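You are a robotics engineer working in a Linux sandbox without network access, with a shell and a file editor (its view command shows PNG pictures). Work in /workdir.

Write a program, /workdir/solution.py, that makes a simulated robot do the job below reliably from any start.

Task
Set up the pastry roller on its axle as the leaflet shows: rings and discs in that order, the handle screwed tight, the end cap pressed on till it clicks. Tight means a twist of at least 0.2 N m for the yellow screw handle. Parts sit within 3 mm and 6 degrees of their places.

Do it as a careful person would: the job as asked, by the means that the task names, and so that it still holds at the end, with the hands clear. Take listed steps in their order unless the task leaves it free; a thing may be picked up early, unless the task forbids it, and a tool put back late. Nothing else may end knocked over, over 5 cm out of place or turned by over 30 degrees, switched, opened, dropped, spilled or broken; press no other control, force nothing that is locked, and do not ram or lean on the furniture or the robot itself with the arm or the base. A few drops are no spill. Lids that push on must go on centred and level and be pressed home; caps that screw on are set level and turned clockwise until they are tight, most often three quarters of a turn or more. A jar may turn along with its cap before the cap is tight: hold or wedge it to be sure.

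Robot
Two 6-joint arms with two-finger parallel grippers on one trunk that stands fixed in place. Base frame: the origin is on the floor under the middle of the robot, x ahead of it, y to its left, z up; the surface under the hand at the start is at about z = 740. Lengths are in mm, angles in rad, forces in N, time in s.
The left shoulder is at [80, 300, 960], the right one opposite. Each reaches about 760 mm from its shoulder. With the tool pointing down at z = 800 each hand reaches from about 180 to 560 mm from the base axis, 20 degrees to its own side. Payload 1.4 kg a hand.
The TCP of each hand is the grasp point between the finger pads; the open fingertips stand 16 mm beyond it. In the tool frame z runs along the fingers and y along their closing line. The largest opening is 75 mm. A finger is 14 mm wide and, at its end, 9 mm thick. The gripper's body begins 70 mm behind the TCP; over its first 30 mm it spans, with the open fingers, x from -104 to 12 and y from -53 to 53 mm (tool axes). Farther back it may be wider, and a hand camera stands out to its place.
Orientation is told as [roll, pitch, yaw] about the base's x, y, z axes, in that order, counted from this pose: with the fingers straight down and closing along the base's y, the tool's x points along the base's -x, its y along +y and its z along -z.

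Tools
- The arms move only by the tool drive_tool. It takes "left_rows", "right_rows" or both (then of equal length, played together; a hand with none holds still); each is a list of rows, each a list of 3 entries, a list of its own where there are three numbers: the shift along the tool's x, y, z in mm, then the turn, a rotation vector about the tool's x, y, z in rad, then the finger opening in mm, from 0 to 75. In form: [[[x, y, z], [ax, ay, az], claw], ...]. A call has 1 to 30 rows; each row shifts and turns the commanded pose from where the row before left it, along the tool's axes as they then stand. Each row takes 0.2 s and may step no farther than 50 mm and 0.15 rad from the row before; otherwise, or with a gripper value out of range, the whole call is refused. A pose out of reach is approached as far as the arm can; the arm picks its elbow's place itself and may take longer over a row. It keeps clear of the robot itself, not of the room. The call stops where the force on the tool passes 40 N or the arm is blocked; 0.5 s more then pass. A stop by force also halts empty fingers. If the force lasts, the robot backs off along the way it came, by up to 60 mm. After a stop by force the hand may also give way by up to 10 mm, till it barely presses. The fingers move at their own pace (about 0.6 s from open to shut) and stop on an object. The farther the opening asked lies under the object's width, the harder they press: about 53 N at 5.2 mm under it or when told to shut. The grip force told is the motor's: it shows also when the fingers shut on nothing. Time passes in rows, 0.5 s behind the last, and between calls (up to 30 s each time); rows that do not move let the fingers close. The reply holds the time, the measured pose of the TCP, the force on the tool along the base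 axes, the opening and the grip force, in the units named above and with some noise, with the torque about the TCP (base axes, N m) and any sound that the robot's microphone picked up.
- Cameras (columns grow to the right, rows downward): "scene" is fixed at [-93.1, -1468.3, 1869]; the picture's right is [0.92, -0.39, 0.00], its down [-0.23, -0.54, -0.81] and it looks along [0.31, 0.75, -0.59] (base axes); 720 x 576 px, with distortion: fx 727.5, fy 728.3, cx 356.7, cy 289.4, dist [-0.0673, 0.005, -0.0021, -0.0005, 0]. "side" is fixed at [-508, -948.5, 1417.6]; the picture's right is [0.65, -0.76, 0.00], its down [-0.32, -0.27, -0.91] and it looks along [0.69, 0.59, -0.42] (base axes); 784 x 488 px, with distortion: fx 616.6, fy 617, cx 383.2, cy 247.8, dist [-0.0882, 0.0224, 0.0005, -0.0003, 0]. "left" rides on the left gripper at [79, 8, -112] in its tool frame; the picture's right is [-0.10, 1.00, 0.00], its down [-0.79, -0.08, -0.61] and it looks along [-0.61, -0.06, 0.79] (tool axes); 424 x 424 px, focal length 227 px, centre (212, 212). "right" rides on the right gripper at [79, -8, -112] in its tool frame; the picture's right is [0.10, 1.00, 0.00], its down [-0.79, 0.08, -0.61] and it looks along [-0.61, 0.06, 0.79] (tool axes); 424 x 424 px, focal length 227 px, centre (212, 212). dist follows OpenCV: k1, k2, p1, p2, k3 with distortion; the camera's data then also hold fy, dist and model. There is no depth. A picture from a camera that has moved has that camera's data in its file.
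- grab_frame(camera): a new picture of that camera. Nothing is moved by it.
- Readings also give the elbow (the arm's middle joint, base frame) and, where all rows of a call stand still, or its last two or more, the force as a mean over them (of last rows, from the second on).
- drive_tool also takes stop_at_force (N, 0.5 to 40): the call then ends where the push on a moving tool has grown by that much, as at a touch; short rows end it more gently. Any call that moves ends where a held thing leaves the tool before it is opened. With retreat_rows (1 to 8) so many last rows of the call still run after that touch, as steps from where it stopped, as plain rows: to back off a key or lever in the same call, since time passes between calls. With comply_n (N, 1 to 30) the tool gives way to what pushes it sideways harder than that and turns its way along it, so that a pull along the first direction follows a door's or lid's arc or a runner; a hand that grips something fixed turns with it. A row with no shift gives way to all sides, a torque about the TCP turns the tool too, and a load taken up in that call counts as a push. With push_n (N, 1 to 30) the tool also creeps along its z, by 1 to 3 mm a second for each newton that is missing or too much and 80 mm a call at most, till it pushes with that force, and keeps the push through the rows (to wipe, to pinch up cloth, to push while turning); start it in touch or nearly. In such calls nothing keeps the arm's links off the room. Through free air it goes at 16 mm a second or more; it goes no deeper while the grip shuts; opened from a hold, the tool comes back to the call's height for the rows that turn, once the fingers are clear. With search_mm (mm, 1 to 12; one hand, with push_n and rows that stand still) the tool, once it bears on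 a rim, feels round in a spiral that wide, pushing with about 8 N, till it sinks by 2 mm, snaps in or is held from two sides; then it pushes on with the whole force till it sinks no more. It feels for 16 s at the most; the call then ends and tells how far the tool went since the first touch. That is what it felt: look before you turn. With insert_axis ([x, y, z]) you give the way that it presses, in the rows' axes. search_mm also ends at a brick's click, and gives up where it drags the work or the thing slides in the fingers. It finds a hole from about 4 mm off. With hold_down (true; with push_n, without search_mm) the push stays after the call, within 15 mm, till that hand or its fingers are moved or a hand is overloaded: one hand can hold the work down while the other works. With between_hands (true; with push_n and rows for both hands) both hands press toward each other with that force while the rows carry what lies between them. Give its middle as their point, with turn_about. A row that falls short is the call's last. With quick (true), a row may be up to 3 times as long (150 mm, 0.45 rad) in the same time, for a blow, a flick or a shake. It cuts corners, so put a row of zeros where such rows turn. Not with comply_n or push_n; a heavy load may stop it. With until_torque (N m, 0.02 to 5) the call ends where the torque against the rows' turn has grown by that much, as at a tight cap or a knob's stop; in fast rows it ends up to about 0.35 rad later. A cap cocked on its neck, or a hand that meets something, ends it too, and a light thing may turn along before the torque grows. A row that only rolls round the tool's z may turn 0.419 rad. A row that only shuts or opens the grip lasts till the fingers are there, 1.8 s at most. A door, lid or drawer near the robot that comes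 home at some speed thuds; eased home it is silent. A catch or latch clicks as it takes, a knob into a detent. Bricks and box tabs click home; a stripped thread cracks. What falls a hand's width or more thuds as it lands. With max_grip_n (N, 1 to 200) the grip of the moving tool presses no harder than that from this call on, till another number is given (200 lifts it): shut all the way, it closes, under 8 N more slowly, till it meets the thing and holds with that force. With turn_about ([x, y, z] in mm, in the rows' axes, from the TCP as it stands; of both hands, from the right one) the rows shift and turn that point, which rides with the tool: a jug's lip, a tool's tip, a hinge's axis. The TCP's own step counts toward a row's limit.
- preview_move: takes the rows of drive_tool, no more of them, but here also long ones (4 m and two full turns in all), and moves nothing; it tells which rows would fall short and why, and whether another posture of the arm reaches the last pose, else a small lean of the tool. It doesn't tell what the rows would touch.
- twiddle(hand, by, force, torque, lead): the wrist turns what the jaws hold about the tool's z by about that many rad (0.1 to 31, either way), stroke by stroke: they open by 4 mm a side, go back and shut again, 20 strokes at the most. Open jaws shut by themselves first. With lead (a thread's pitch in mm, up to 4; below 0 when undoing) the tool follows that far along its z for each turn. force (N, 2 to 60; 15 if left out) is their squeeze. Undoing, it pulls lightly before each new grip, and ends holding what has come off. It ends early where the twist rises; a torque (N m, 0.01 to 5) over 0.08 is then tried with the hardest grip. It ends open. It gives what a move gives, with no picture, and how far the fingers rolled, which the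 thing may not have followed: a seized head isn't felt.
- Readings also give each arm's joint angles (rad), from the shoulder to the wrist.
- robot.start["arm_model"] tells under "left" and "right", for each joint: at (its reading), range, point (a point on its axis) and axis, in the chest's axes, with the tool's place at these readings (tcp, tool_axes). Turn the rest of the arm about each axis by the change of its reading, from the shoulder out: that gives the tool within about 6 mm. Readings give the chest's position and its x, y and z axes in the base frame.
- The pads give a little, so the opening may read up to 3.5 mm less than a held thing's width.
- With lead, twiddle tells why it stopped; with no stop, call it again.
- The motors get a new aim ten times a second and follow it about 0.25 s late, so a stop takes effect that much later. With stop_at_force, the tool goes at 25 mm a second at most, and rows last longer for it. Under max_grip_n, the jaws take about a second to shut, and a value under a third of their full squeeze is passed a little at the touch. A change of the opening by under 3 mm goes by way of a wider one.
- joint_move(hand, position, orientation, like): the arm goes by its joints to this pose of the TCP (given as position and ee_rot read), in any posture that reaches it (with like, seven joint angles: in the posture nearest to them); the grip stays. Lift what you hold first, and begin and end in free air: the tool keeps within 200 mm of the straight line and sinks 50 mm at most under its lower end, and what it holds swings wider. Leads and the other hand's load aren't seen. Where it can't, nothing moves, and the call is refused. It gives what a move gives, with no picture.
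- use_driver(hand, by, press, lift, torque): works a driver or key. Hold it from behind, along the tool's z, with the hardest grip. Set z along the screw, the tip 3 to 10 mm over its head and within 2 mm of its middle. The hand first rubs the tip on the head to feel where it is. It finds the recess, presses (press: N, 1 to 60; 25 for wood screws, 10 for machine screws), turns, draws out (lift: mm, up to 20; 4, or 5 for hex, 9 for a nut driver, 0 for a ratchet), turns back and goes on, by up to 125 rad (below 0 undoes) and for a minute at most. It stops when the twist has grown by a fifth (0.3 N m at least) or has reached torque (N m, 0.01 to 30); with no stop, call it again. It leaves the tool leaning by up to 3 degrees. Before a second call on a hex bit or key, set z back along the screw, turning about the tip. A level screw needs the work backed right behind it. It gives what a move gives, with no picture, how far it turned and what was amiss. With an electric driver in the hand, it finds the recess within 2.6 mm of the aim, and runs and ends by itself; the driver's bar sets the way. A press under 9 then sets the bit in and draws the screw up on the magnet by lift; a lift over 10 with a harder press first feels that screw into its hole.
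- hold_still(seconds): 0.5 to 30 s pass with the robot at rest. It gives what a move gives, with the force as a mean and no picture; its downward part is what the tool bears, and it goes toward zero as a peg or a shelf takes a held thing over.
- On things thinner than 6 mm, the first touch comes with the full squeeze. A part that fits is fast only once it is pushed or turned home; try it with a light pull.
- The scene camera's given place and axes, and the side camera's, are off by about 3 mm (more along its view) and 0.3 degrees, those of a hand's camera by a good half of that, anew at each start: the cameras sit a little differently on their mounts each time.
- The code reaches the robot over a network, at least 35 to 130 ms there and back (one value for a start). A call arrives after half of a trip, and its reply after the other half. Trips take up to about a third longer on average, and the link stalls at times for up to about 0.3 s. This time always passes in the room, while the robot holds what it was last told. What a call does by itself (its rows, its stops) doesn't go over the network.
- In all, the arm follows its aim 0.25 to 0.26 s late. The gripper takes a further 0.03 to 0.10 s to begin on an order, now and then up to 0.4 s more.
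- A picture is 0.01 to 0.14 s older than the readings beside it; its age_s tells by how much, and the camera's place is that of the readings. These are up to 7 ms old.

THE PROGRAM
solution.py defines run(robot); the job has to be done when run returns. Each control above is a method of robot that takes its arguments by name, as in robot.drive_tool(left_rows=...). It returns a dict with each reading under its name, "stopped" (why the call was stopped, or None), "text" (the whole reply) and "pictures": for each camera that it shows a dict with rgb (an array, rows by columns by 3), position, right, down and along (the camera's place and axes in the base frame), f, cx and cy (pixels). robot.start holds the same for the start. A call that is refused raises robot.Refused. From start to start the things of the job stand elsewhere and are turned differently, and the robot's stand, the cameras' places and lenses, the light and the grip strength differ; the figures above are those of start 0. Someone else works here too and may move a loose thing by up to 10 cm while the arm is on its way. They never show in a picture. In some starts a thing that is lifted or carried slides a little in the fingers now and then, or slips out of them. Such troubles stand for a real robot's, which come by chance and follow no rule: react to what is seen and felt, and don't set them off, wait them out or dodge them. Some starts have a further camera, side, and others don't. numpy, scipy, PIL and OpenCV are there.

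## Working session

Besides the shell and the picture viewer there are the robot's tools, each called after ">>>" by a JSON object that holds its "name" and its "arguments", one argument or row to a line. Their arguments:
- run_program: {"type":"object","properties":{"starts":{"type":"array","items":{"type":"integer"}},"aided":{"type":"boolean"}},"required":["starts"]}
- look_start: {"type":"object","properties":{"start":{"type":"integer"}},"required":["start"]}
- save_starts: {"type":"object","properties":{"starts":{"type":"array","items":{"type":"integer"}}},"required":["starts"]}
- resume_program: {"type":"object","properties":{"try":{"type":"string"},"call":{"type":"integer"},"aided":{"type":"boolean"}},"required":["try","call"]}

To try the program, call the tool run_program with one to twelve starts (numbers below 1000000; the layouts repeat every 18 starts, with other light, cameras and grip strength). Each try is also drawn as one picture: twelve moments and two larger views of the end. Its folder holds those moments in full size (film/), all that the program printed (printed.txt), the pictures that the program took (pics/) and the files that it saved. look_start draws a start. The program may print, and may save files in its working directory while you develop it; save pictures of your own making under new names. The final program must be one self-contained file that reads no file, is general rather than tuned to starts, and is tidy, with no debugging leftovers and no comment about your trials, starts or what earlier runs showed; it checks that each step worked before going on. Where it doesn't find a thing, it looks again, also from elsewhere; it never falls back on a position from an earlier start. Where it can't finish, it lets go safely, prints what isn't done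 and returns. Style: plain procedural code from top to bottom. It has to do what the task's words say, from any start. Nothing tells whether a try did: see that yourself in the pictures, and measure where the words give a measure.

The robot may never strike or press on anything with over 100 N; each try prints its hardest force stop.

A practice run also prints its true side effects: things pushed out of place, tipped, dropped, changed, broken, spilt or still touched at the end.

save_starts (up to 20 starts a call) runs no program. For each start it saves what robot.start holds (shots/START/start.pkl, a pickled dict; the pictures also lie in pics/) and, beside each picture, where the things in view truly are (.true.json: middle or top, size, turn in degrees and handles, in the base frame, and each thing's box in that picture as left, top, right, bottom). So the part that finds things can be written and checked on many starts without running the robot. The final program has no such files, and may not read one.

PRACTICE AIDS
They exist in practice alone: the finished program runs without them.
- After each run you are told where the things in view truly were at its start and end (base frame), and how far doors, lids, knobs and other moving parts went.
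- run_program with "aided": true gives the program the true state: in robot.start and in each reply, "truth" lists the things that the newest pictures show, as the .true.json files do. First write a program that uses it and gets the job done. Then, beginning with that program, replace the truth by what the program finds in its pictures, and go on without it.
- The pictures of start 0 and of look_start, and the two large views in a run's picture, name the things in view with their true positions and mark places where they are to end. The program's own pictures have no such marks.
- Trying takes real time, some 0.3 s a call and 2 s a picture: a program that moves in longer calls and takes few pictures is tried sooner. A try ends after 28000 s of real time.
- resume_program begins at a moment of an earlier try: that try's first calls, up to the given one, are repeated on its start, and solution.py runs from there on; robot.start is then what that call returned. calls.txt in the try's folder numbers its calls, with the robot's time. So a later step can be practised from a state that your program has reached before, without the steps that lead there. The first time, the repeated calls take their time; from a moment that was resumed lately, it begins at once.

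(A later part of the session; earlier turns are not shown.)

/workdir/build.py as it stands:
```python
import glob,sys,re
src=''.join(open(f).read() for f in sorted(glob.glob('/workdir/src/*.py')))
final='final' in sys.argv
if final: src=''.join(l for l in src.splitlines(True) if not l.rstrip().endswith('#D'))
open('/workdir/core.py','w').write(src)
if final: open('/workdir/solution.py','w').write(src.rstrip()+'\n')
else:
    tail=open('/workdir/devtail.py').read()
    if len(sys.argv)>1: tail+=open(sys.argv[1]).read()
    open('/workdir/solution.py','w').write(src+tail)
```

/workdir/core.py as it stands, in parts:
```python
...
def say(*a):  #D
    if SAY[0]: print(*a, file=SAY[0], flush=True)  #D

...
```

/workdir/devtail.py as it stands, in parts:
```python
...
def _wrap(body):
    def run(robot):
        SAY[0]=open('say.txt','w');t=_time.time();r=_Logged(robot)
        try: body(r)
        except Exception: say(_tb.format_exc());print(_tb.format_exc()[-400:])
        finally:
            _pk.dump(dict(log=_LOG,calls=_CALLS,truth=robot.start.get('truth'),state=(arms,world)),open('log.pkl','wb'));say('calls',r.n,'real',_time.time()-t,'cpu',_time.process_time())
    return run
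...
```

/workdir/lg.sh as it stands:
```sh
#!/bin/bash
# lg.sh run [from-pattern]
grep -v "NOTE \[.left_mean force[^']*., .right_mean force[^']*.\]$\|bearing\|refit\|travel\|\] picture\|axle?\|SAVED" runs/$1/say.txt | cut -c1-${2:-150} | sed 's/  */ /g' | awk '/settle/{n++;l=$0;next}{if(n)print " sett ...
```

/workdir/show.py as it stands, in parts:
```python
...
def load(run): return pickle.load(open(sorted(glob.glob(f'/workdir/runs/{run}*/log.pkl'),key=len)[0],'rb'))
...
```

```bash
cd /workdir; cut -c1-900 runs/017_start19/say.txt; ./lg.sh 015_start19 130 | sed -n '/PLAN green/,/PLAN blue/p'
```

```text
start ['clock: 590.9', 'left_position: [471.6, -69.6, 975.7]', 'left_ee_rot: [0.042, -0.742, -1.27]', 'left_wrist_force: [-4.1, 2.8, 1.2]', 'left_ft_torque: [-0.02, 0.09, 0.03]', 'left_width: 23.1', 'left_gripper_force: 52.1', 'left_joint angles: [0.66, 0.677, 0.0, 1.052, 0.747, 1.21, -0.469]', 'left_elbow: [209.8, 184.5, 1162.9]', "left joints allow a turn about the tool's z of: [1.571, -2.618]"]
 [1] NOTE ['every row is in reach']
preview [[[0, 0, 0], [0, 0, 0], 0.0]] ['every row is in reach']
 [2] NOTE ['every row is in reach']
preview [[[0, 0, 0], [0, 0, 0], 44.0]] ['every row is in reach']
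 [3] NOTE ['every row is in reach']
preview [[[0, 0, 0], [0, 0, 0], 44.0], [[0, 0, 0], [0, 0, 0], 44.0]] ['every row is in reach']
 [4] NOTE ['every row is in reach']
preview [[[0.1, 0, 0], [0, 0, 0], 44.0]] ['every row is in reach']
 [5] NOTE ['every row is in reach']
preview [[[0, 0, 0], [0, 0, 0.01], 44.0]] ['every row is in reach']
 [6] NOTE ['every row is in reach']
preview [[[0, 0, -2], [0, 0, 0], 0.0]] ['every row is in reach']
 [7] NOTE ["left hand out of reach, approached as far as the arm can: row 1 (row 1: the arm can't take that pose from this posture; short by 0.0 mm and 0.052 rad)"]
open ['clock: 592.5', 'left_position: [472.2, -70.1, 977.5]', 'left_ee_rot: [0.042, -0.747, -1.267]', 'left_wrist_force: [0.8, -0.2, 0.4]', 'left_mean force: [1.29, -0.51, 1.02]', 'left_ft_torque: [0.02, -0.02, 0.0]', 'left_width: 44.0', 'left_gripper_force: 0.1', 'left_joint angles: [0.658, 0.675, 0.0, 1.051, 0.745, 1.208, -0.466]', 'left_elbow: [205.5, 189.0, 1167.7]', "left hand out of reach, approached as far as the arm can: row 1 (row 1: the arm can't take that pose from this posture; short by 0.0 mm and 0.052 rad)", "left joints allow a turn about the tool's z of: [1.571, -2.618]"]
again ['clock: 593.5', 'left_position: [472.2, -70.1, 977.4]', 'left_ee_rot: [0.042, -0.747, -1.267]', 'left_wrist_force: [0.8, -0.6, 0.4]', 'left_mean force: [0.83, -0.98, 0.83]', 'left_ft_torque: [0.02, 0.02, -0.01]', 'left_width: 44.0', 'left_gripper_force: 0.1', 'left_joint angles: [0.658, 0.675, 0.0, 1.051, 0.745, 1.208, -0.466]', 'left_elbow: [205.5, 189.0, 1167.7]', "left joints allow a turn about the tool's z of: [1.571, -2.618]"]
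again ['clock: 594.5', 'left_position: [468.3, -65.5, 942.0]', 'left_ee_rot: [0.018, -0.721, -1.25]', 'left_wrist_force: [2.3, -2.9, 0.1]', 'left_ft_torque: [0.02, -0.03, 0.03]', 'left_width: 44.0', 'left_gripper_force: 0.2', 'left_joint angles: [0.656, 0.675, 0.0, 1.178, 0.649, 1.208, -0.466]', 'left_elbow: [208.3, 187.6, 1167.5]', "left joints allow a turn about the tool's z of: [1.571, -2.618]"]
calls 9 real 5.325308799743652 cpu 0.916936914
PLAN green [333.87 -67.52 744.7 ] ('left', np.float64(-0.9303792969439719), np.float64(0.5235987755982988), None)
 seen green [333.79 -66.14 745.38] [-0.08 1.38 0.68] [-0.15 -0.14 0.98] 0.87 False [0.94 0.87]
 settle x6 [-1.42 -0.02 0.98]
 grip 43.1 [ 1.3 -4.33 -0.29]
 hold [12.25 0.08 15.06] [-1.42 0.13 0.43] [-0.01 -0. 0.01] 0.79 0.79 43.1
 hold [10.83 0.21 15.49] [ 0.16 -0.3 0.86] [-0.06 -0. 0.04] 0.79 0.88 43.1
 hold [10.99 -0.09 16.34] [-0.02 0.02 -0.05] [ 0. 0. -0.] 0.87 0.87 43.1
 settle x4 [ 0.38 0.33 -0.5 ]
 sink [-1.28 -0.28 2.3 ] [ 1.6 -2.8 0.7]
 sink [-1.39 -0.68 -0.27] [ 1.8 -2.8 0.9]
 down 77.0 [ 1.93 -0.69 -32.32] [-5.3 3.5 12.1]
 on axle green [-0.34 -0.19 -0.05] [-0.02 0.02 1. ] 0.76 1
PLAN disc [290.19 38.93 756. ] ('left', np.float64(-1.5327301939257316), np.float64(0.5235987755982988), None)
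 seen disc [290.68 39.63 756. ] [0.5 0.7 0. ] [0. 0. 1.] 0.96 True [0.88 0.82 0.96]
 settle x2 [-0.12 0.38 0.64]
 grip 51.8 [-0.76 0.52 0.31]
 hold [ 3.77 0. 10.71] [ 1.63 -0.14 0.21] [-0.01 0.01 0. ] 0.92 0.92 51.8
 hold [ 5.41 -0.13 10.93] [ 4.27 -0.18 -0.92] [ 0.02 0.02 -0.01] 0.65 0.87 47.7
 hold [ 9.68 -0.32 10.01] [ 0.06 0.02 -0.22] [-0. 0. 0.] 0.89 0.89 47.7
 settle x8 [0.24 0.43 1.62]
 sink [ 1.26 0.81 -1.39] [ 4.1 -2.2 -0.5]
 sink [ 0.23 0.53 -1.2 ] [ 3.8 -2.9 0.9]
 down 54.932153965053544 [ 0.81 0.31 -56.95] [ 3.5 -2.8 1.1]
 on axle disc [-0.5 -0.74 -0.19] [-0.03 0.02 1. ] 0.85 1
PLAN blue [529.99 226.14 740. ] ('left', np.float64(0.10591125603176532), np.float64(0.5235987755982988), None)
```

View /workdir/runs/017_start19/film.png

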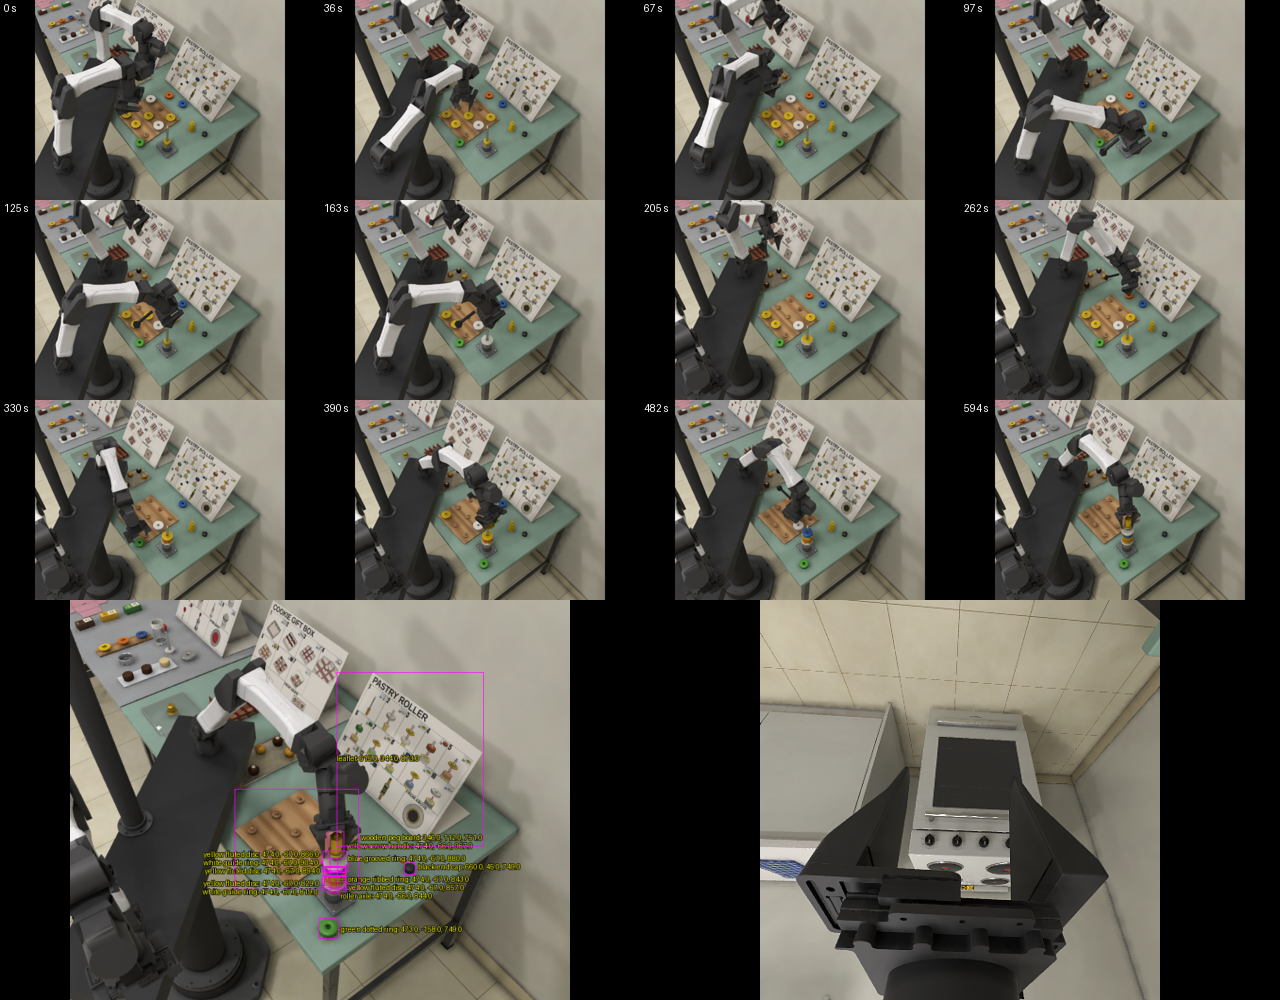

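```bash
cd /workdir; cat > x6.py <<'E'

def body(robot):
    def show(tag,r):
        say(tag,r['clock'],r['left_position'],r['left_ee_rot'],r['left_wrist_force'],r['left_width'],r['left_joint angles'],'REACH' if 'reach' in r['text'] else '')
    show('start',robot.start)
    Z=[0,0,0]
    show('tiny closed',robot.drive_tool(left_rows=[[[0,0,-0.1],Z,0.0]]*2))
    show('tiny closed',robot.drive_tool(left_rows=[[[0,0,0.1],Z,0.0]]*2))
    show('open',robot.drive_tool(left_rows=[[Z,Z,44.0]]*2))
    for k in range(4): show('tiny',robot.drive_tool(left_rows=[[[0,0,-0.1],Z,44.0]]*2))
    show('hold',robot.hold_still(seconds=2))
    show('close',robot.drive_tool(left_rows=[[Z,Z,0.0]]*2))
    show('tiny closed',robot.drive_tool(left_rows=[[[0,0,0.1],Z,0.0]]*2))
    show('open',robot.drive_tool(left_rows=[[Z,Z,44.0]]*2,max_grip_n=200))
    for k in range(2): show('tiny',robot.drive_tool(left_rows=[[[0,0,-0.1],Z,44.0]]*2))
run=_wrap(body)
E
python3 build.py x6.py
```

```text
(no output)
```

>>> {"name": "resume_program", "arguments": {
  "try": "015_start19",
  "call": 343
}}

```text
start 19: the program ran to its end; ended at 606 s after 13 calls; force stops 0; side effects: none; picture: runs/018_start19/film.png
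truly, at the start (base frame, mm): white guide ring middle [414.0, 55.0, 761.0], turned -41.0 degrees; yellow fluted disc middle [228.0, 104.0, 761.0], turned -41.0 degrees; orange ribbed ring middle [443.0, 287.0, 749.0], turned 53.0 degrees; yellow fluted disc middle [349.0, 111.0, 761.0], turned -41.0 degrees; green dotted ring middle [336.0, -60.0, 754.0], turned -30.0 degrees; yellow fluted disc middle [471.0, 119.0, 761.0], turned -41.0 degrees; blue grooved ring middle [528.0, 233.0, 749.0], turned -140.0 degrees; yellow fluted disc middle [292.0, 47.0, 761.0], turned -41.0 degrees; white guide ring middle [341.0, 233.0, 761.0], turned -41.0 degrees; yellow screw handle middle [588.0, 70.0, 772.0], turned -118.0 degrees; black end cap middle [660.0, 45.0, 749.0], turned 178.0 degrees; wooden peg board middle [349.0, 111.0, 751.0], turned -41.0 degrees; roller axle middle [474.0, -66.0, 844.0], turned -45.0 degrees; brown cocoa cookie middle [175.0, 331.0, 757.0], turned -45.0 degrees; yellow pineapple cookie middle [129.0, 284.0, 757.0], turned -45.0 degrees; long cookie tray middle [152.0, 354.0, 744.0], turned -45.0 degrees
truly, at the end (base frame, mm): white guide ring middle [474.0, -67.0, 904.0], turned -49.0 degrees; yellow fluted disc middle [474.0, -67.0, 894.0], turned -107.0 degrees; orange ribbed ring middle [474.0, -67.0, 843.0], turned 13.0 degrees; yellow fluted disc middle [474.0, -67.0, 829.0], turned -77.0 degrees; green dotted ring middle [473.0, -158.0, 749.0], turned 149.0 degrees; yellow fluted disc middle [473.0, -67.0, 857.0], turned -87.0 degrees; blue grooved ring middle [474.0, -67.0, 880.0], turned 140.0 degrees; yellow fluted disc middle [473.0, -67.0, 866.0], turned 3.0 degrees; white guide ring middle [473.0, -67.0, 819.0], turned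 -105.0 degrees; yellow screw handle middle [474.0, -66.0, 967.0], turned 81.0 degrees; black end cap middle [660.0, 45.0, 749.0], turned 178.0 degrees; roller axle middle [474.0, -66.0, 844.0], turned -47.0 degrees; wooden peg board middle [346.0, 112.0, 751.0], turned -41.0 degrees; leaflet middle [615.0, 344.0, 873.0], turned -46.0 degrees
```

```bash
cd /workdir; cut -c1-200 runs/018_start19/say.txt
```

```text
start 590.9 [471.6, -69.6, 975.7] [0.042, -0.742, -1.27] [-4.1, 2.8, 1.2] 23.1 [0.66, 0.677, 0.0, 1.052, 0.747, 1.21, -0.469] 
tiny closed 591.8 [472.2, -69.2, 975.9] [0.04, -0.744, -1.269] [-3.1, 2.4, 2.2] 23.1 [0.658, 0.677, 0.0, 1.052, 0.749, 1.208, -0.469] 
tiny closed 592.8 [472.3, -69.2, 975.9] [0.04, -0.744, -1.269] [-2.3, 1.7, 1.9] 23.1 [0.658, 0.677, 0.0, 1.051, 0.749, 1.208, -0.469] 
 [3] NOTE ["left hand out of reach, approached as far as the arm can: row 1 (row 1: the arm can't take that pose from this posture; short by 0.0 mm and 0.052 rad)"]
open 594.2 [472.3, -69.4, 977.2] [0.04, -0.745, -1.267] [0.2, -0.5, 1.7] 44.2 [0.658, 0.675, 0.0, 1.051, 0.747, 1.208, -0.466] REACH
tiny 595.1 [468.7, -65.0, 943.2] [0.019, -0.723, -1.252] [2.3, -2.1, 1.7] 44.2 [0.654, 0.674, 0.0, 1.176, 0.651, 1.208, -0.468] 
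tiny 596.1 [468.7, -64.9, 943.2] [0.019, -0.723, -1.252] [2.2, -1.4, 1.0] 44.2 [0.654, 0.674, 0.0, 1.176, 0.651, 1.208, -0.468] 
tiny 597.0 [468.7, -64.9, 943.2] [0.019, -0.723, -1.252] [2.9, -1.8, 0.3] 44.2 [0.654, 0.674, 0.0, 1.176, 0.651, 1.208, -0.468] 
tiny 598.0 [468.8, -65.1, 946.0] [0.025, -0.728, -1.253] [1.2, -1.8, -0.3] 44.2 [0.654, 0.668, 0.0, 1.176, 0.651, 1.208, -0.468] 
hold 600.6 [468.9, -64.9, 946.0] [0.025, -0.728, -1.253] [1.8, -2.2, 0.7] 44.2 [0.654, 0.668, 0.0, 1.178, 0.651, 1.208, -0.468] 
close 601.7 [469.3, -65.4, 946.3] [0.028, -0.729, -1.255] [0.8, -1.6, 0.5] 30.6 [0.654, 0.668, 0.0, 1.178, 0.648, 1.21, -0.468] 
tiny closed 602.7 [469.5, -65.2, 946.3] [0.028, -0.729, -1.255] [0.4, -0.7, -0.2] 30.6 [0.654, 0.668, 0.0, 1.178, 0.648, 1.21, -0.468] 
open 603.8 [468.9, -64.5, 946.5] [0.025, -0.726, -1.257] [-1.6, 0.0, -0.6] 44.4 [0.653, 0.668, 0.0, 1.176, 0.654, 1.206, -0.471] 
tiny 604.8 [468.8, -64.6, 946.7] [0.025, -0.726, -1.258] [-0.3, 1.5, -0.9] 44.4 [0.654, 0.667, 0.0, 1.176, 0.654, 1.206, -0.471] 
tiny 605.8 [469.1, -64.4, 946.9] [0.026, -0.728, -1.258] [0.3, -0.2, -0.2] 44.4 [0.653, 0.667, 0.0, 1.175, 0.654, 1.206, -0.473] 
calls 13 real 18.94905710220337 cpu 0.723190211
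```

```bash
cd /workdir; cat > x6.py <<'E'

def body(robot):
    def show(tag,r):
        say(tag,r['clock'],r['left_position'],r['left_ee_rot'],r['left_wrist_force'],r['left_width'],r['left_joint angles'],'REACH' if 'reach' in r['text'] else '')
    show('start',robot.start)
    Z=[0,0,0]
    show('zero closed',robot.drive_tool(left_rows=[[Z,Z,0.0]]*2))
    show('tiny closed',robot.drive_tool(left_rows=[[[0,0,0.1],Z,0.0]]*2))
    show('open moving',robot.drive_tool(left_rows=[[[0,0,-0.1],Z,44.0],[[0,0,0.1],Z,44.0]]*2))
    for k in range(1): show('tiny',robot.drive_tool(left_rows=[[[0,0,-0.1],Z,44.0]]*2))
    show('zero open',robot.drive_tool(left_rows=[[Z,Z,44.0]]*2))
    show('wider',robot.drive_tool(left_rows=[[Z,Z,60.0]]*2))
    show('tiny',robot.drive_tool(left_rows=[[[0,0,0.1],Z,60.0]]*2))
    show('close',robot.drive_tool(left_rows=[[Z,Z,0.0]]*2))
    show('tiny closed',robot.drive_tool(left_rows=[[[0,0,0.1],Z,0.0]]*2))
    show('open',robot.drive_tool(left_rows=[[Z,Z,44.0]]*2,max_grip_n=200))
    for k in range(1): show('tiny',robot.drive_tool(left_rows=[[[0,0,-0.1],Z,44.0]]*2))
run=_wrap(body)
E
python3 build.py x6.py
```

```text
(no output)
```

>>> {"name": "resume_program", "arguments": {
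  "try": "015_start19",
  "call": 343
}}

```text
start 19: the program ran to its end; ended at 603 s after 11 calls; force stops 0; side effects: none; picture: runs/019_start19/film.png
truly, at the start (base frame, mm): white guide ring middle [414.0, 55.0, 761.0], turned -41.0 degrees; yellow fluted disc middle [228.0, 104.0, 761.0], turned -41.0 degrees; orange ribbed ring middle [443.0, 287.0, 749.0], turned 53.0 degrees; yellow fluted disc middle [349.0, 111.0, 761.0], turned -41.0 degrees; green dotted ring middle [336.0, -60.0, 754.0], turned -30.0 degrees; yellow fluted disc middle [471.0, 119.0, 761.0], turned -41.0 degrees; blue grooved ring middle [528.0, 233.0, 749.0], turned -140.0 degrees; yellow fluted disc middle [292.0, 47.0, 761.0], turned -41.0 degrees; white guide ring middle [341.0, 233.0, 761.0], turned -41.0 degrees; yellow screw handle middle [588.0, 70.0, 772.0], turned -118.0 degrees; black end cap middle [660.0, 45.0, 749.0], turned 178.0 degrees; wooden peg board middle [349.0, 111.0, 751.0], turned -41.0 degrees; roller axle middle [474.0, -66.0, 844.0], turned -45.0 degrees; brown cocoa cookie middle [175.0, 331.0, 757.0], turned -45.0 degrees; yellow pineapple cookie middle [129.0, 284.0, 757.0], turned -45.0 degrees; long cookie tray middle [152.0, 354.0, 744.0], turned -45.0 degrees
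truly, at the end (base frame, mm): white guide ring middle [474.0, -67.0, 904.0], turned -48.0 degrees; yellow fluted disc middle [474.0, -67.0, 894.0], turned -106.0 degrees; orange ribbed ring middle [473.0, -66.0, 843.0], turned 13.0 degrees; yellow fluted disc middle [473.0, -66.0, 829.0], turned -77.0 degrees; green dotted ring middle [473.0, -158.0, 749.0], turned 149.0 degrees; yellow fluted disc middle [474.0, -67.0, 857.0], turned -87.0 degrees; blue grooved ring middle [474.0, -67.0, 880.0], turned 141.0 degrees; yellow fluted disc middle [474.0, -67.0, 866.0], turned 3.0 degrees; white guide ring middle [473.0, -66.0, 819.0], turned -106.0 degrees; yellow screw handle middle [474.0, -66.0, 967.0], turned 85.0 degrees; black end cap middle [660.0, 45.0, 749.0], turned 178.0 degrees; roller axle middle [474.0, -66.0, 844.0], turned -44.0 degrees; wooden peg board middle [346.0, 112.0, 751.0], turned -41.0 degrees; leaflet middle [615.0, 344.0, 873.0], turned -46.0 degrees
```

```bash
cd /workdir; cut -c1-200 runs/019_start19/say.txt
```

```text
start 590.9 [471.6, -69.6, 975.7] [0.042, -0.742, -1.27] [-4.1, 2.8, 1.2] 23.1 [0.66, 0.677, 0.0, 1.052, 0.747, 1.21, -0.469] 
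zero closed 591.8 [472.2, -69.3, 975.9] [0.04, -0.744, -1.269] [-3.2, 2.5, 2.0] 23.1 [0.658, 0.677, 0.0, 1.051, 0.749, 1.21, -0.469] 
tiny closed 592.8 [472.2, -69.3, 975.9] [0.04, -0.744, -1.269] [-2.5, 1.8, 2.6] 23.1 [0.658, 0.677, 0.0, 1.051, 0.749, 1.21, -0.469] 
open moving 594.8 [471.2, -67.7, 965.4] [0.03, -0.719, -1.269] [0.2, 0.6, 0.9] 44.1 [0.656, 0.695, 0.0, 1.052, 0.757, 1.21, -0.48] 
tiny 595.7 [471.2, -67.6, 965.3] [0.03, -0.719, -1.269] [0.4, 0.1, -1.0] 44.1 [0.656, 0.696, 0.0, 1.052, 0.757, 1.21, -0.48] 
zero open 596.7 [471.2, -67.6, 965.2] [0.03, -0.719, -1.269] [-0.2, 0.4, -0.3] 44.1 [0.656, 0.696, 0.0, 1.052, 0.757, 1.21, -0.48] 
wider 597.9 [470.1, -66.1, 961.4] [0.019, -0.709, -1.262] [-0.9, 0.5, -0.3] 60.0 [0.656, 0.702, 0.0, 1.052, 0.766, 1.208, -0.482] 
tiny 598.9 [470.1, -66.1, 961.0] [0.019, -0.707, -1.262] [-4.1, 2.3, -1.3] 60.0 [0.656, 0.702, 0.0, 1.052, 0.766, 1.208, -0.482] 
close 600.1 [470.5, -66.0, 960.6] [0.023, -0.703, -1.264] [-0.5, 0.5, 1.8] 30.3 [0.656, 0.702, 0.0, 1.051, 0.766, 1.213, -0.482] 
tiny closed 601.0 [470.3, -66.3, 960.8] [0.024, -0.705, -1.264] [1.9, -1.3, 1.4] 30.3 [0.658, 0.702, 0.0, 1.051, 0.766, 1.213, -0.482] 
open 602.2 [469.6, -65.0, 957.9] [0.017, -0.697, -1.26] [-2.2, 2.0, -1.4] 44.4 [0.656, 0.707, 0.0, 1.049, 0.773, 1.215, -0.482] 
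tiny 603.1 [469.6, -65.0, 958.0] [0.017, -0.697, -1.26] [-0.4, 0.3, 0.1] 44.4 [0.658, 0.707, 0.0, 1.049, 0.773, 1.215, -0.482] 
calls 11 real 27.902796983718872 cpu 0.756600407
```

```bash
cd /workdir; grep -n -A3 "down 77" runs/015_start19/say.txt | cut -c1-200; cat show.py; python3 - <<'E'
import pickle
L=pickle.load(open('/workdir/runs/015_start19/log.pkl','rb'))
for e in L['log'][-3:]+[e for e in L['log'] if 190<e['n']<235]:
    print(e['n'],e['cam'],[(t.get('middle')) for t in (e['truth'] or []) if 'green' in t['name']])
E
```

```text
266:  down 77.0 [  1.93  -0.69 -32.32] [-5.3  3.5 12.1]
267- [173] picture left
268-  on axle green [-0.34 -0.19 -0.05] [-0.02  0.02  1.  ] 0.76 1
269-SAVED a_5 at call 173
# show.py run n1,n2,.. [x0,y0,x1,y1] [scale] [cols] [raw]
from core import *
import pickle,sys,glob
def load(run): return pickle.load(open(sorted(glob.glob(f'/workdir/runs/{run}*/log.pkl'),key=len)[0],'rb'))
def restore(e):
    a,w=pickle.loads(e['state']);arms.clear();arms.update(a);world.clear();world.update(w)
    class R:
        def grab_frame(s,camera): return {'pictures':{camera:e['picture']}}
    return photograph(R(),e['cam']) if e['cam'] in SIDE else develop(e['picture'],e['cam'])
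def tile(e,v,things,box,sc,label=''):
    x0,y0,x1,y1=box;im=cv2.resize(e['picture']['rgb'][y0:y1,x0:x1,::-1],None,fx=sc,fy=sc,interpolation=cv2.INTER_CUBIC)
    for i,c,P,n in (visible_outlines({**v,'in_front':[]},things,[]) if things else []):
        for u in (project(v,P)-[x0,y0]+.5)*sc: cv2.circle(im,(int(u[0]),int(u[1])),1 if sc>2.5 else 0,(255,0,255),-1)
    cv2.putText(im,str(e['n'])+label,(3,14),0,.5,(0,0,255),2);return im
def sheet(T,cols,name='v/a.png'):
    T=T+[0*T[0]]*(-len(T)%cols);cv2.imwrite('/workdir/'+name,np.vstack([np.hstack(T[i:i+cols]) for i in range(0,len(T),cols)]))
if __name__=='__main__':
    L=load(sys.argv[1]);ns=list(map(int,sys.argv[2].split(',')));a=sys.argv[3:]+[None]*4
    box=list(map(int,a[0].split(','))) if a[0] else [0,0,424,300];sc=float(a[1] or 1);T=[]
    for e in L['log']:
        if e['n'] in ns:
            v=restore(e);h=e['cam'];th=[world['board']]+fixtures()+world['parts']
            if h in SIDE and arms[h]['held']: th.append(in_base(h))
            T.append(tile(e,v,[] if a[3] else th,box,sc))
    sheet(T,int(a[2] or 3))
383 left [None]
385 left [None]
387 left [None]
201 left [None]
203 left [None]
211 left [None]
213 left [None]
215 left [None]
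226 left [None]
234 left [None]
```

```bash
cd /workdir; grep -n "picture" runs/015_start19/say.txt | awk '{print $2}' | tr -d '[]' | tr '\n' ' '; python3 - <<'E'
import pickle
L=pickle.load(open('/workdir/runs/015_start19/log.pkl','rb'))
for e in L['log']:
    if 160<e['n']<200 or e['n']>380: print(e['n'],e['cam'],[(t.get('middle_mm'),t.get('middle'),t.get('top')) for t in (e['truth'] or []) if 'green' in t['name']])
print([t for t in L['log'][-1]['truth'] if 'green' in t['name']])
E
python3 show.py 015_start19 173,359,383 0,0,424,424 1 3 raw
```

```text
3 5 7 9 11 13 15 18 20 22 24 26 28 29 31 33 46 48 50 58 60 67 69 71 78 81 83 85 87 89 91 93 95 97 99 101 103 105 112 114 116 123 125 132 134 136 146 148 159 161 163 173 175 182 184 186 201 203 211 213 215 226 234 236 238 253 255 262 264 266 273 280 282 284 294 296 303 305 307 314 316 323 325 327 337 359 362 363 365 367 369 371 373 375 377 379 381 383 385 387 161 left [(None, None, None)]
163 left [(None, None, None)]
173 left [(None, None, None)]
175 left [(None, None, None)]
182 left [(None, None, None)]
184 left [(None, None, None)]
186 left [(None, None, None)]
381 left [(None, None, None)]
383 left [(None, None, None)]
385 left [(None, None, None)]
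387 left [(None, None, None)]
[{'name': 'green dotted ring', 'centre': [474.0, -66.0, 870.0], 'size': [48.0, 48.0, 18.0], 'yaw': -15.0, 'tilt': 0, 'foot_top_z': [861.0, 880.0]}]
```

View /workdir/v/a.png

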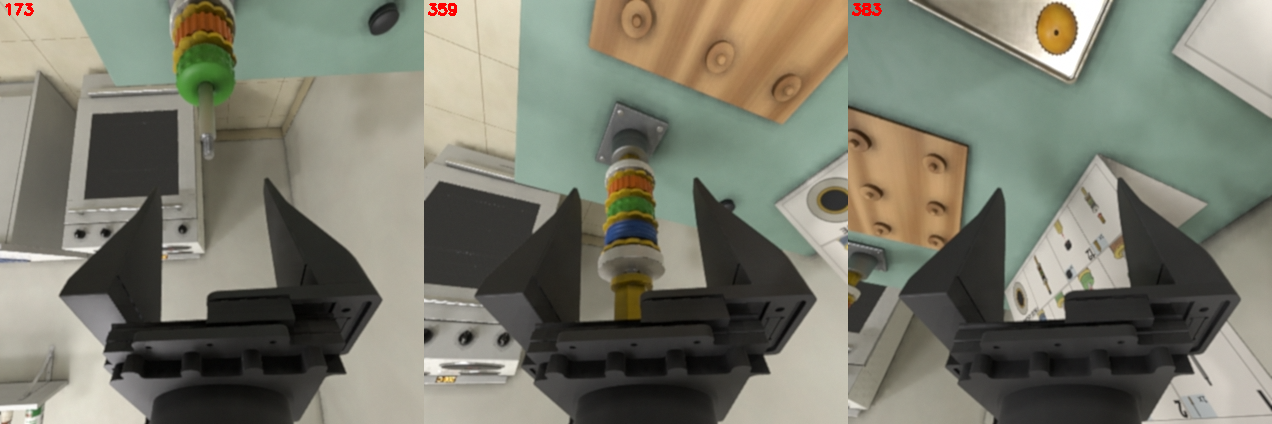

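```bash
cd /workdir; cat replay.py cmp.py; sed -n 1,75p runs/015_start26/say.txt | grep -v "travel\|picture" | cut -c1-150 | sed 's/  */ /g'
```

```text
from cmp import *
def replay(L,upto=999,skip=()):
    own=None;V=[]
    for e in L['log']:
        h=e['cam']
        if h!='right' or e['n']>upto: continue
        v=restore(e)
        if own is None: own=dict(errors=AS_READ,sightings=[],camera=arms[h]['told']);axle=None
        arms[h].update(own);world.pop('axle',0)
        if axle: world['axle']=axle
        place_camera(h,v)
        if not V: find_fingertips(h,[v])
        if e['n'] not in skip: take_bearing(h,v)
        V.append(v)
        if len(V)==4: world['axle']=find_axle([place_camera(h,w) for w in V]);find_fingertips(h,V);refit_arm(h)
        own={k:arms[h][k] for k in own};axle=world.get('axle');yield e,v
if __name__=='__main__':
    L=load('006');h='right'
    for e,v in replay(L,125,(45,47,49,54,57,61,63,66,76,78,80,85,88,92,95,97,99,105,107,109,116,119,123,125)):
        if e['n']==26: SAY[0]=sys.stdout;refit_arm(h);SAY[0]=None;print(arms[h]['errors']/ERROR_SPREAD)
        if arms[h]['held'] and e['n'] not in(57,61,63,88,92):
            G=gauge(L);hd=arms[h]['held'];T=things(e['truth']);out=[];A=[x['centre'] for x in things(L['truth']) if 'axle' in x['name']][0]
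            f,sh=fit_thing(from_the_tool(h,v),{**hd,'kind':hd['kind'].replace('white','shaded white')},[1.5,.7,1.5,.01,.05,.01],reaches=(4,3,2,2));f['kind']=hd['kind']
            for x in(hd,f):
                arms[h]['held']=x;b=in_base(h);C=b['p']+b['R'][:,2]*HEIGHT[b['kind']]/2
                t=min((x for x in T if KN.get(x['name'])==b['kind']),key=lambda x:norm(G(C)-x['centre']));out.append(G(C)-t['centre'])
            _,(ax,),(s2,),_=align(v,[world['axle']],[[2,2,0,0,0,0]])
            print(e['n'],hd['kind'],*out,'%.2f'%sh,'pitch %.1f'%np.degrees(np.arcsin(f['R'][0,2])),'axle',(G(world['axle']['p'])-A)[:2],(G(ax['p'])-A)[:2],'%.2f'%s2)
from show import *
from s1 import KN
def things(t): return t['things'] if isinstance(t,dict) else t
def gauge(L):
    T=things(L['truth']);c=np.array([x['centre'][:2] for x in T if KN.get(x['name']) in('disc','white') and x['centre'][2]==761]);P=pegs()[:,:2];m=P[np.argmin(norm(P[:,None]-c),0)]
    a=np.angle(((c-c.mean(0))@[1,1j]*np.conj((m-m.mean(0))@[1,1j])).sum());return lambda p:np.r_[about(2,a)[:2,:2]@(p[:2]-m.mean(0))+c.mean(0),p[2]]
if __name__=='__main__':
  L=load(sys.argv[1]);lo,hi=(int(a) for a in sys.argv[2:4])
  for e in L['log']:
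    h=e['cam']
    if h not in SIDE or not lo<=e['n']<=hi: continue
    v=restore(e)
    if not arms[h]['held']: continue
    G=gauge(L);b=in_base(h);C=b['p']+b['R'][:,2]*HEIGHT[b['kind']]/2;T=things(e['truth'])
    t=min((x for x in T if KN.get(x['name'])==b['kind']),key=lambda x:norm(G(C)-x['centre']));A=[x['centre'] for x in things(L['truth']) if 'axle' in x['name']]
    print(e['n'],b['kind'],'est-true',G(C)-t['centre'],'tilt',t['tilt'],'true-axle',np.array(t['centre'])[:2]-A[0][:2] if A else '','est-axle',(C-world['axle']['p'])[:2],'z',t['centre'][2],'axle err',(G(world['axle']['p'])-A[0])[:2] if A else '')
 bearing right [ 9.38 -10.74 -4.25] [-5.73 0.21 0.93] [0.77]
 refit 1 [ 0.04 -0.12 0. 0.05 0.03 -0.02 0. 0. ] rms 0.05
 bearing right [7.71 4.33 6.68] [0.81 1.2 0.27] [0.6]
 refit 2 [-0.55 0.06 -0.43 0.04 -0.43 0.3 0. 0. ] rms 0.37
 bearing right [3.97 0.39 4.86] [-0.48 -0.04 0.36] [0.67]
 refit 3 [-0.44 -0. -1.1 0.72 0.74 0.01 0. 0. ] rms 0.52
 bearing right [-2.85 4.94 2.62] [-1.34 -0.86 0.17] [0.58]
 refit 4 [ 0.02 -0.36 -0.39 1.54 0.92 -0.44 0. 0. ] rms 0.62
 axle? [518.2 -18.98 740. ] [0.82 0.82 0.87 0.89 0.79]
 axle? [501.32 115.18 740. ] [0.23 0.21 0.22 0.15 0.12]
 axle? [518.21 -18.98 740. ] [0.88 0.83 0.87 0.89 0.79]
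 axle? [481.6 118.5 740. ] [0.25 0.19 0.16 0.23 0.38]
 axle? [518.2 -18.98 740. ] [0.82 0.89 0.87 0.9 0.79]
 axle? [482.09 118.95 740. ] [0.39 0.24 0.1 0.24 0.38]
 refit 4 [ 0.02 -0.36 -0.39 1.54 0.92 -0.44 0. 0. ] rms 0.62
 bearing right [0.98 2.51 1.79] [ 0.51 0.45 -0.16] [0.45 0. 0.65 0.99]
 refit 5 [ 0.04 0.21 0.09 -0.65 -1.09 0.44 0. 0. ] rms 0.83
 bearing right [-2.47 3.94 -1.87] [0.31 0.69 0.24] [0.44 0.4 0. 0. ]
 refit 6 [-0.19 0.08 0.89 -0.67 -1.66 -2.04 0.08 -0.03] rms 0.89
 bearing right [ 1.22 -1.93 -0.28] [ 0.09 0.39 -0.26] [0.91 0. 0.94 0.97 0.94 0.86]
 refit 7 [-0.35 0.67 -0.15 0.01 -1.13 1.22 0. 0. ] rms 0.91
 bearing right [ 1.31 3.01 -2.2 ] [0.04 0.13 0.11] [0.52 0.41 0.91 0.89 0.91 0.8 ]
 refit 8 [-0.27 -2.77 1.21 0.55 0.59 0.75 -0.59 -5.82] rms 1.26
 bearing right [ 3.49 -0.83 1.43] [ 0.06 0.19 -0.04] [0.88 0. 1. 1. 0.91 0.95]
 refit 9 [-1.9 0.41 -0.88 -0.26 1. 0.39 0. 0. ] rms 1.31
 bearing right [-0.71 2.83 -5.6 ] [-0.67 -1.06 0.27] [0.76 0.35 0.87 0. 0.83 0.93]
 refit 10 [ 0.57 -0.87 3.68 4.29 2.16 -1.9 0.3 2.3 ] rms 1.54
 bearing right [ 1. -1.17 -0.19] [ 0.09 0.12 -0.14] [0.97 0.25 0.97 0.98 1. 0.96]
 refit 11 [-0.78 0.85 0.33 0.11 -0.21 1.19 0. 0. ] rms 1.51
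 bearing right [ 0.71 -1.89 0.02] [-0.02 -0.08 -0.16] [0.91 0.35 0.95 0.98 0. 0.96]
 refit 12 [-0.24 1.04 -0.18 1.18 0.44 1.6 0.35 10.64] rms 1.95
disc [327.89 94.6 756. ] 0.80 True
white [386.17 278.28 756. ] 0.76 True
disc [388.08 156.35 756. ] 0.73 True
white [449.02 97.57 756. ] 0.72 True
green [411.13 -24.27 745.17] 0.72 False
blue [308.14 13. 740. ] 0.72 True
cap [506.05 313.76 740. ] 0.67 True
disc [267.22 153.19 756. ] 0.66 True
disc [508.68 159.39 756. ] 0.65 True
handle [603.5 -36.73 740. ] 0.59 True
orange [620.58 192.46 740. ] 0.58 True
SAVED a_0 at call 26
PLAN white [386.17 278.28 756. ] ('right', np.float64(1.0572403996924415), np.float64(0.7853981633974483), None)
 bearing right [0. 0. 0.] [0. 0. 0.] [0. 0. 0. 0. 0. 0.]
 seen white [386.5 278.24 756. ] [ 0.33 -0.04 0. ] [0. 0. 1.] 0.78 True [0.53 0.85 0.94]
 settle [-1.61 -0.63 0.86]
 settle [-1.52 0.42 -0.25]
```

```bash
cd /workdir; grep -n "picture" runs/015_start26/say.txt | awk '{print $2}' | tr -d '[]' | head -30 | tr '\n' ' '; python3 show.py 015_start26 3,5,7,9,11,13,15,17,19,21,23,25 0,0,424,280 1 3
```

```text
3 5 7 9 11 13 16 18 20 22 24 26 28 36 38 40 50 52 61 68 70 72 80 82 93 100 102 104 113 115 
```

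View /workdir/v/a.png

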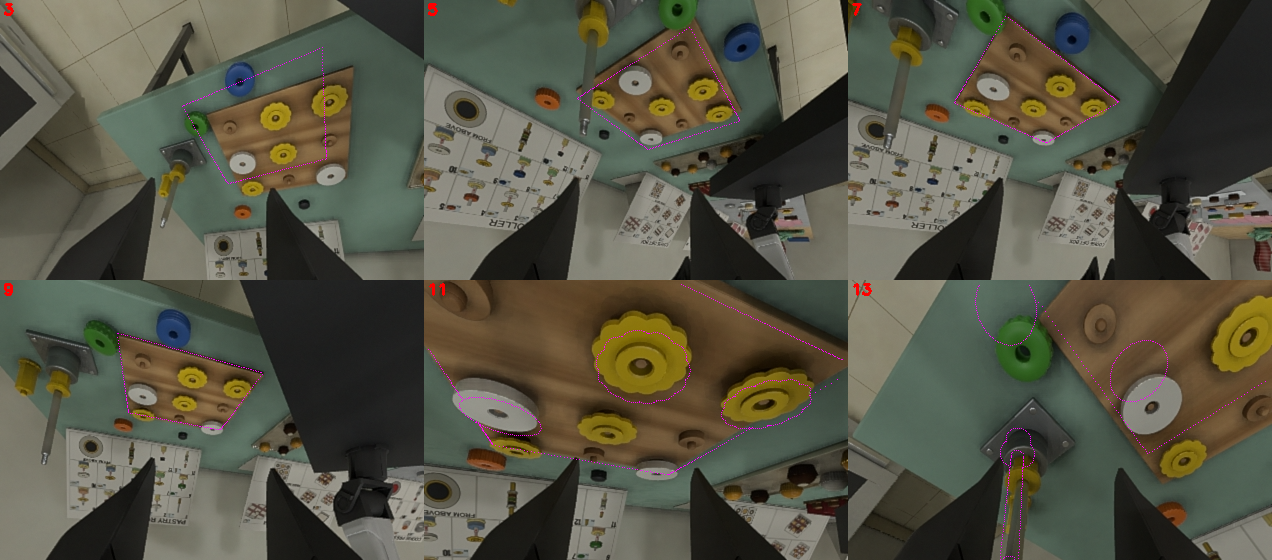

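```bash
cd /workdir; ./lg.sh 015_start20 130 | sed -n '/PLAN handle/,/stroke 2/p'; grep -h "^calls" runs/015_*/say.txt; grep -n -B2 -A3 "robot's body" runs/015*/say.txt | cut -c1-170
```

```text
PLAN handle [415.45 283.42 740. ] ('left', np.float64(0.5852176534307305), np.float64(0.8726646259971648), None)
 seen handle [414.3 282.01 740. ] [-1.15 -1.41 0. ] [0. 0. 1.] 0.95 True [0.89 0.88 0.95]
 settle x2 [ 0.58 -0.17 0.75]
 grip 22.9 [ 0.58 -0.17 0.75]
 hold [28.43 0.04 26.29] [-1.39 0.07 0.51] [ 0. -0. -0.] 0.92 0.92 22.9
 hold [27.04 0.11 26.8 ] [ 1.31 -1.02 10.33] [-0.07 -0. 0.09] 0.50 0.72 22.9
 hold [28.35 -0.91 37.13] [ 5.9 0.65 -4.52] [ 0.06 0.01 -0.08] 0.70 0.94 22.9
 settle x4 [ 0.34 0.08 -1.17]
 sink [ 2.61 -1.6 8.06] [ 1.4 -3. 1.3]
 stir 2 [ 3.33 -3.51 5.91] [-0.8 1.3 2.6]
 stir 4 [ 3.04 -3. 6.26] [ 2.6 -3.4 4.7]
 thread None [ 1.28 -2.58 -7.65] [-0.7 0.1 1.9] [-0.16 -0.02 0.06]
 hold [34.25 -0.26 32.62] [-0.01 0.11 0.17] [ 0. -0. -0.] 0.89 0.89 22.9
 settle x2 [ 1.16 -0.2 1.42]
 stroke 2 [-0.3 0.05 0.35] [-0.9 1.1 2.8] [0.11 0.11 0.09] 22.8
calls 390 real 859.8006093502045 cpu 118.714069131
calls 383 real 925.0561857223511 cpu 108.645398539
calls 524 real 1416.0672190189362 cpu 108.337664239
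calls 198 real 513.3485543727875 cpu 88.779571843
calls 318 real 809.6626245975494 cpu 146.307835385
calls 333 real 987.1302392482758 cpu 72.779528908
runs/015_start20/say.txt-509- SEARCH handle [147.58 280.42 740.  ]
runs/015_start20/say.txt-510-  travel left 1 22.0 [193.86 357.44 935.86]
runs/015_start20/say.txt:511: [372] NOTE ["left hand out of reach, approached as far as the arm can: row 10 (row 10: the arm would meet the robot's body; short by 7.0 mm 
runs/015_start20/say.txt-512-  travel left 1 22.0 [203.79 350.64 924.51]
runs/015_start20/say.txt-513- [374] picture left
runs/015_start20/say.txt-514-  bearing left [0.23 0.06 0.13] [ 0.08 -0.16 -0.08] [0.8 0. ]
```

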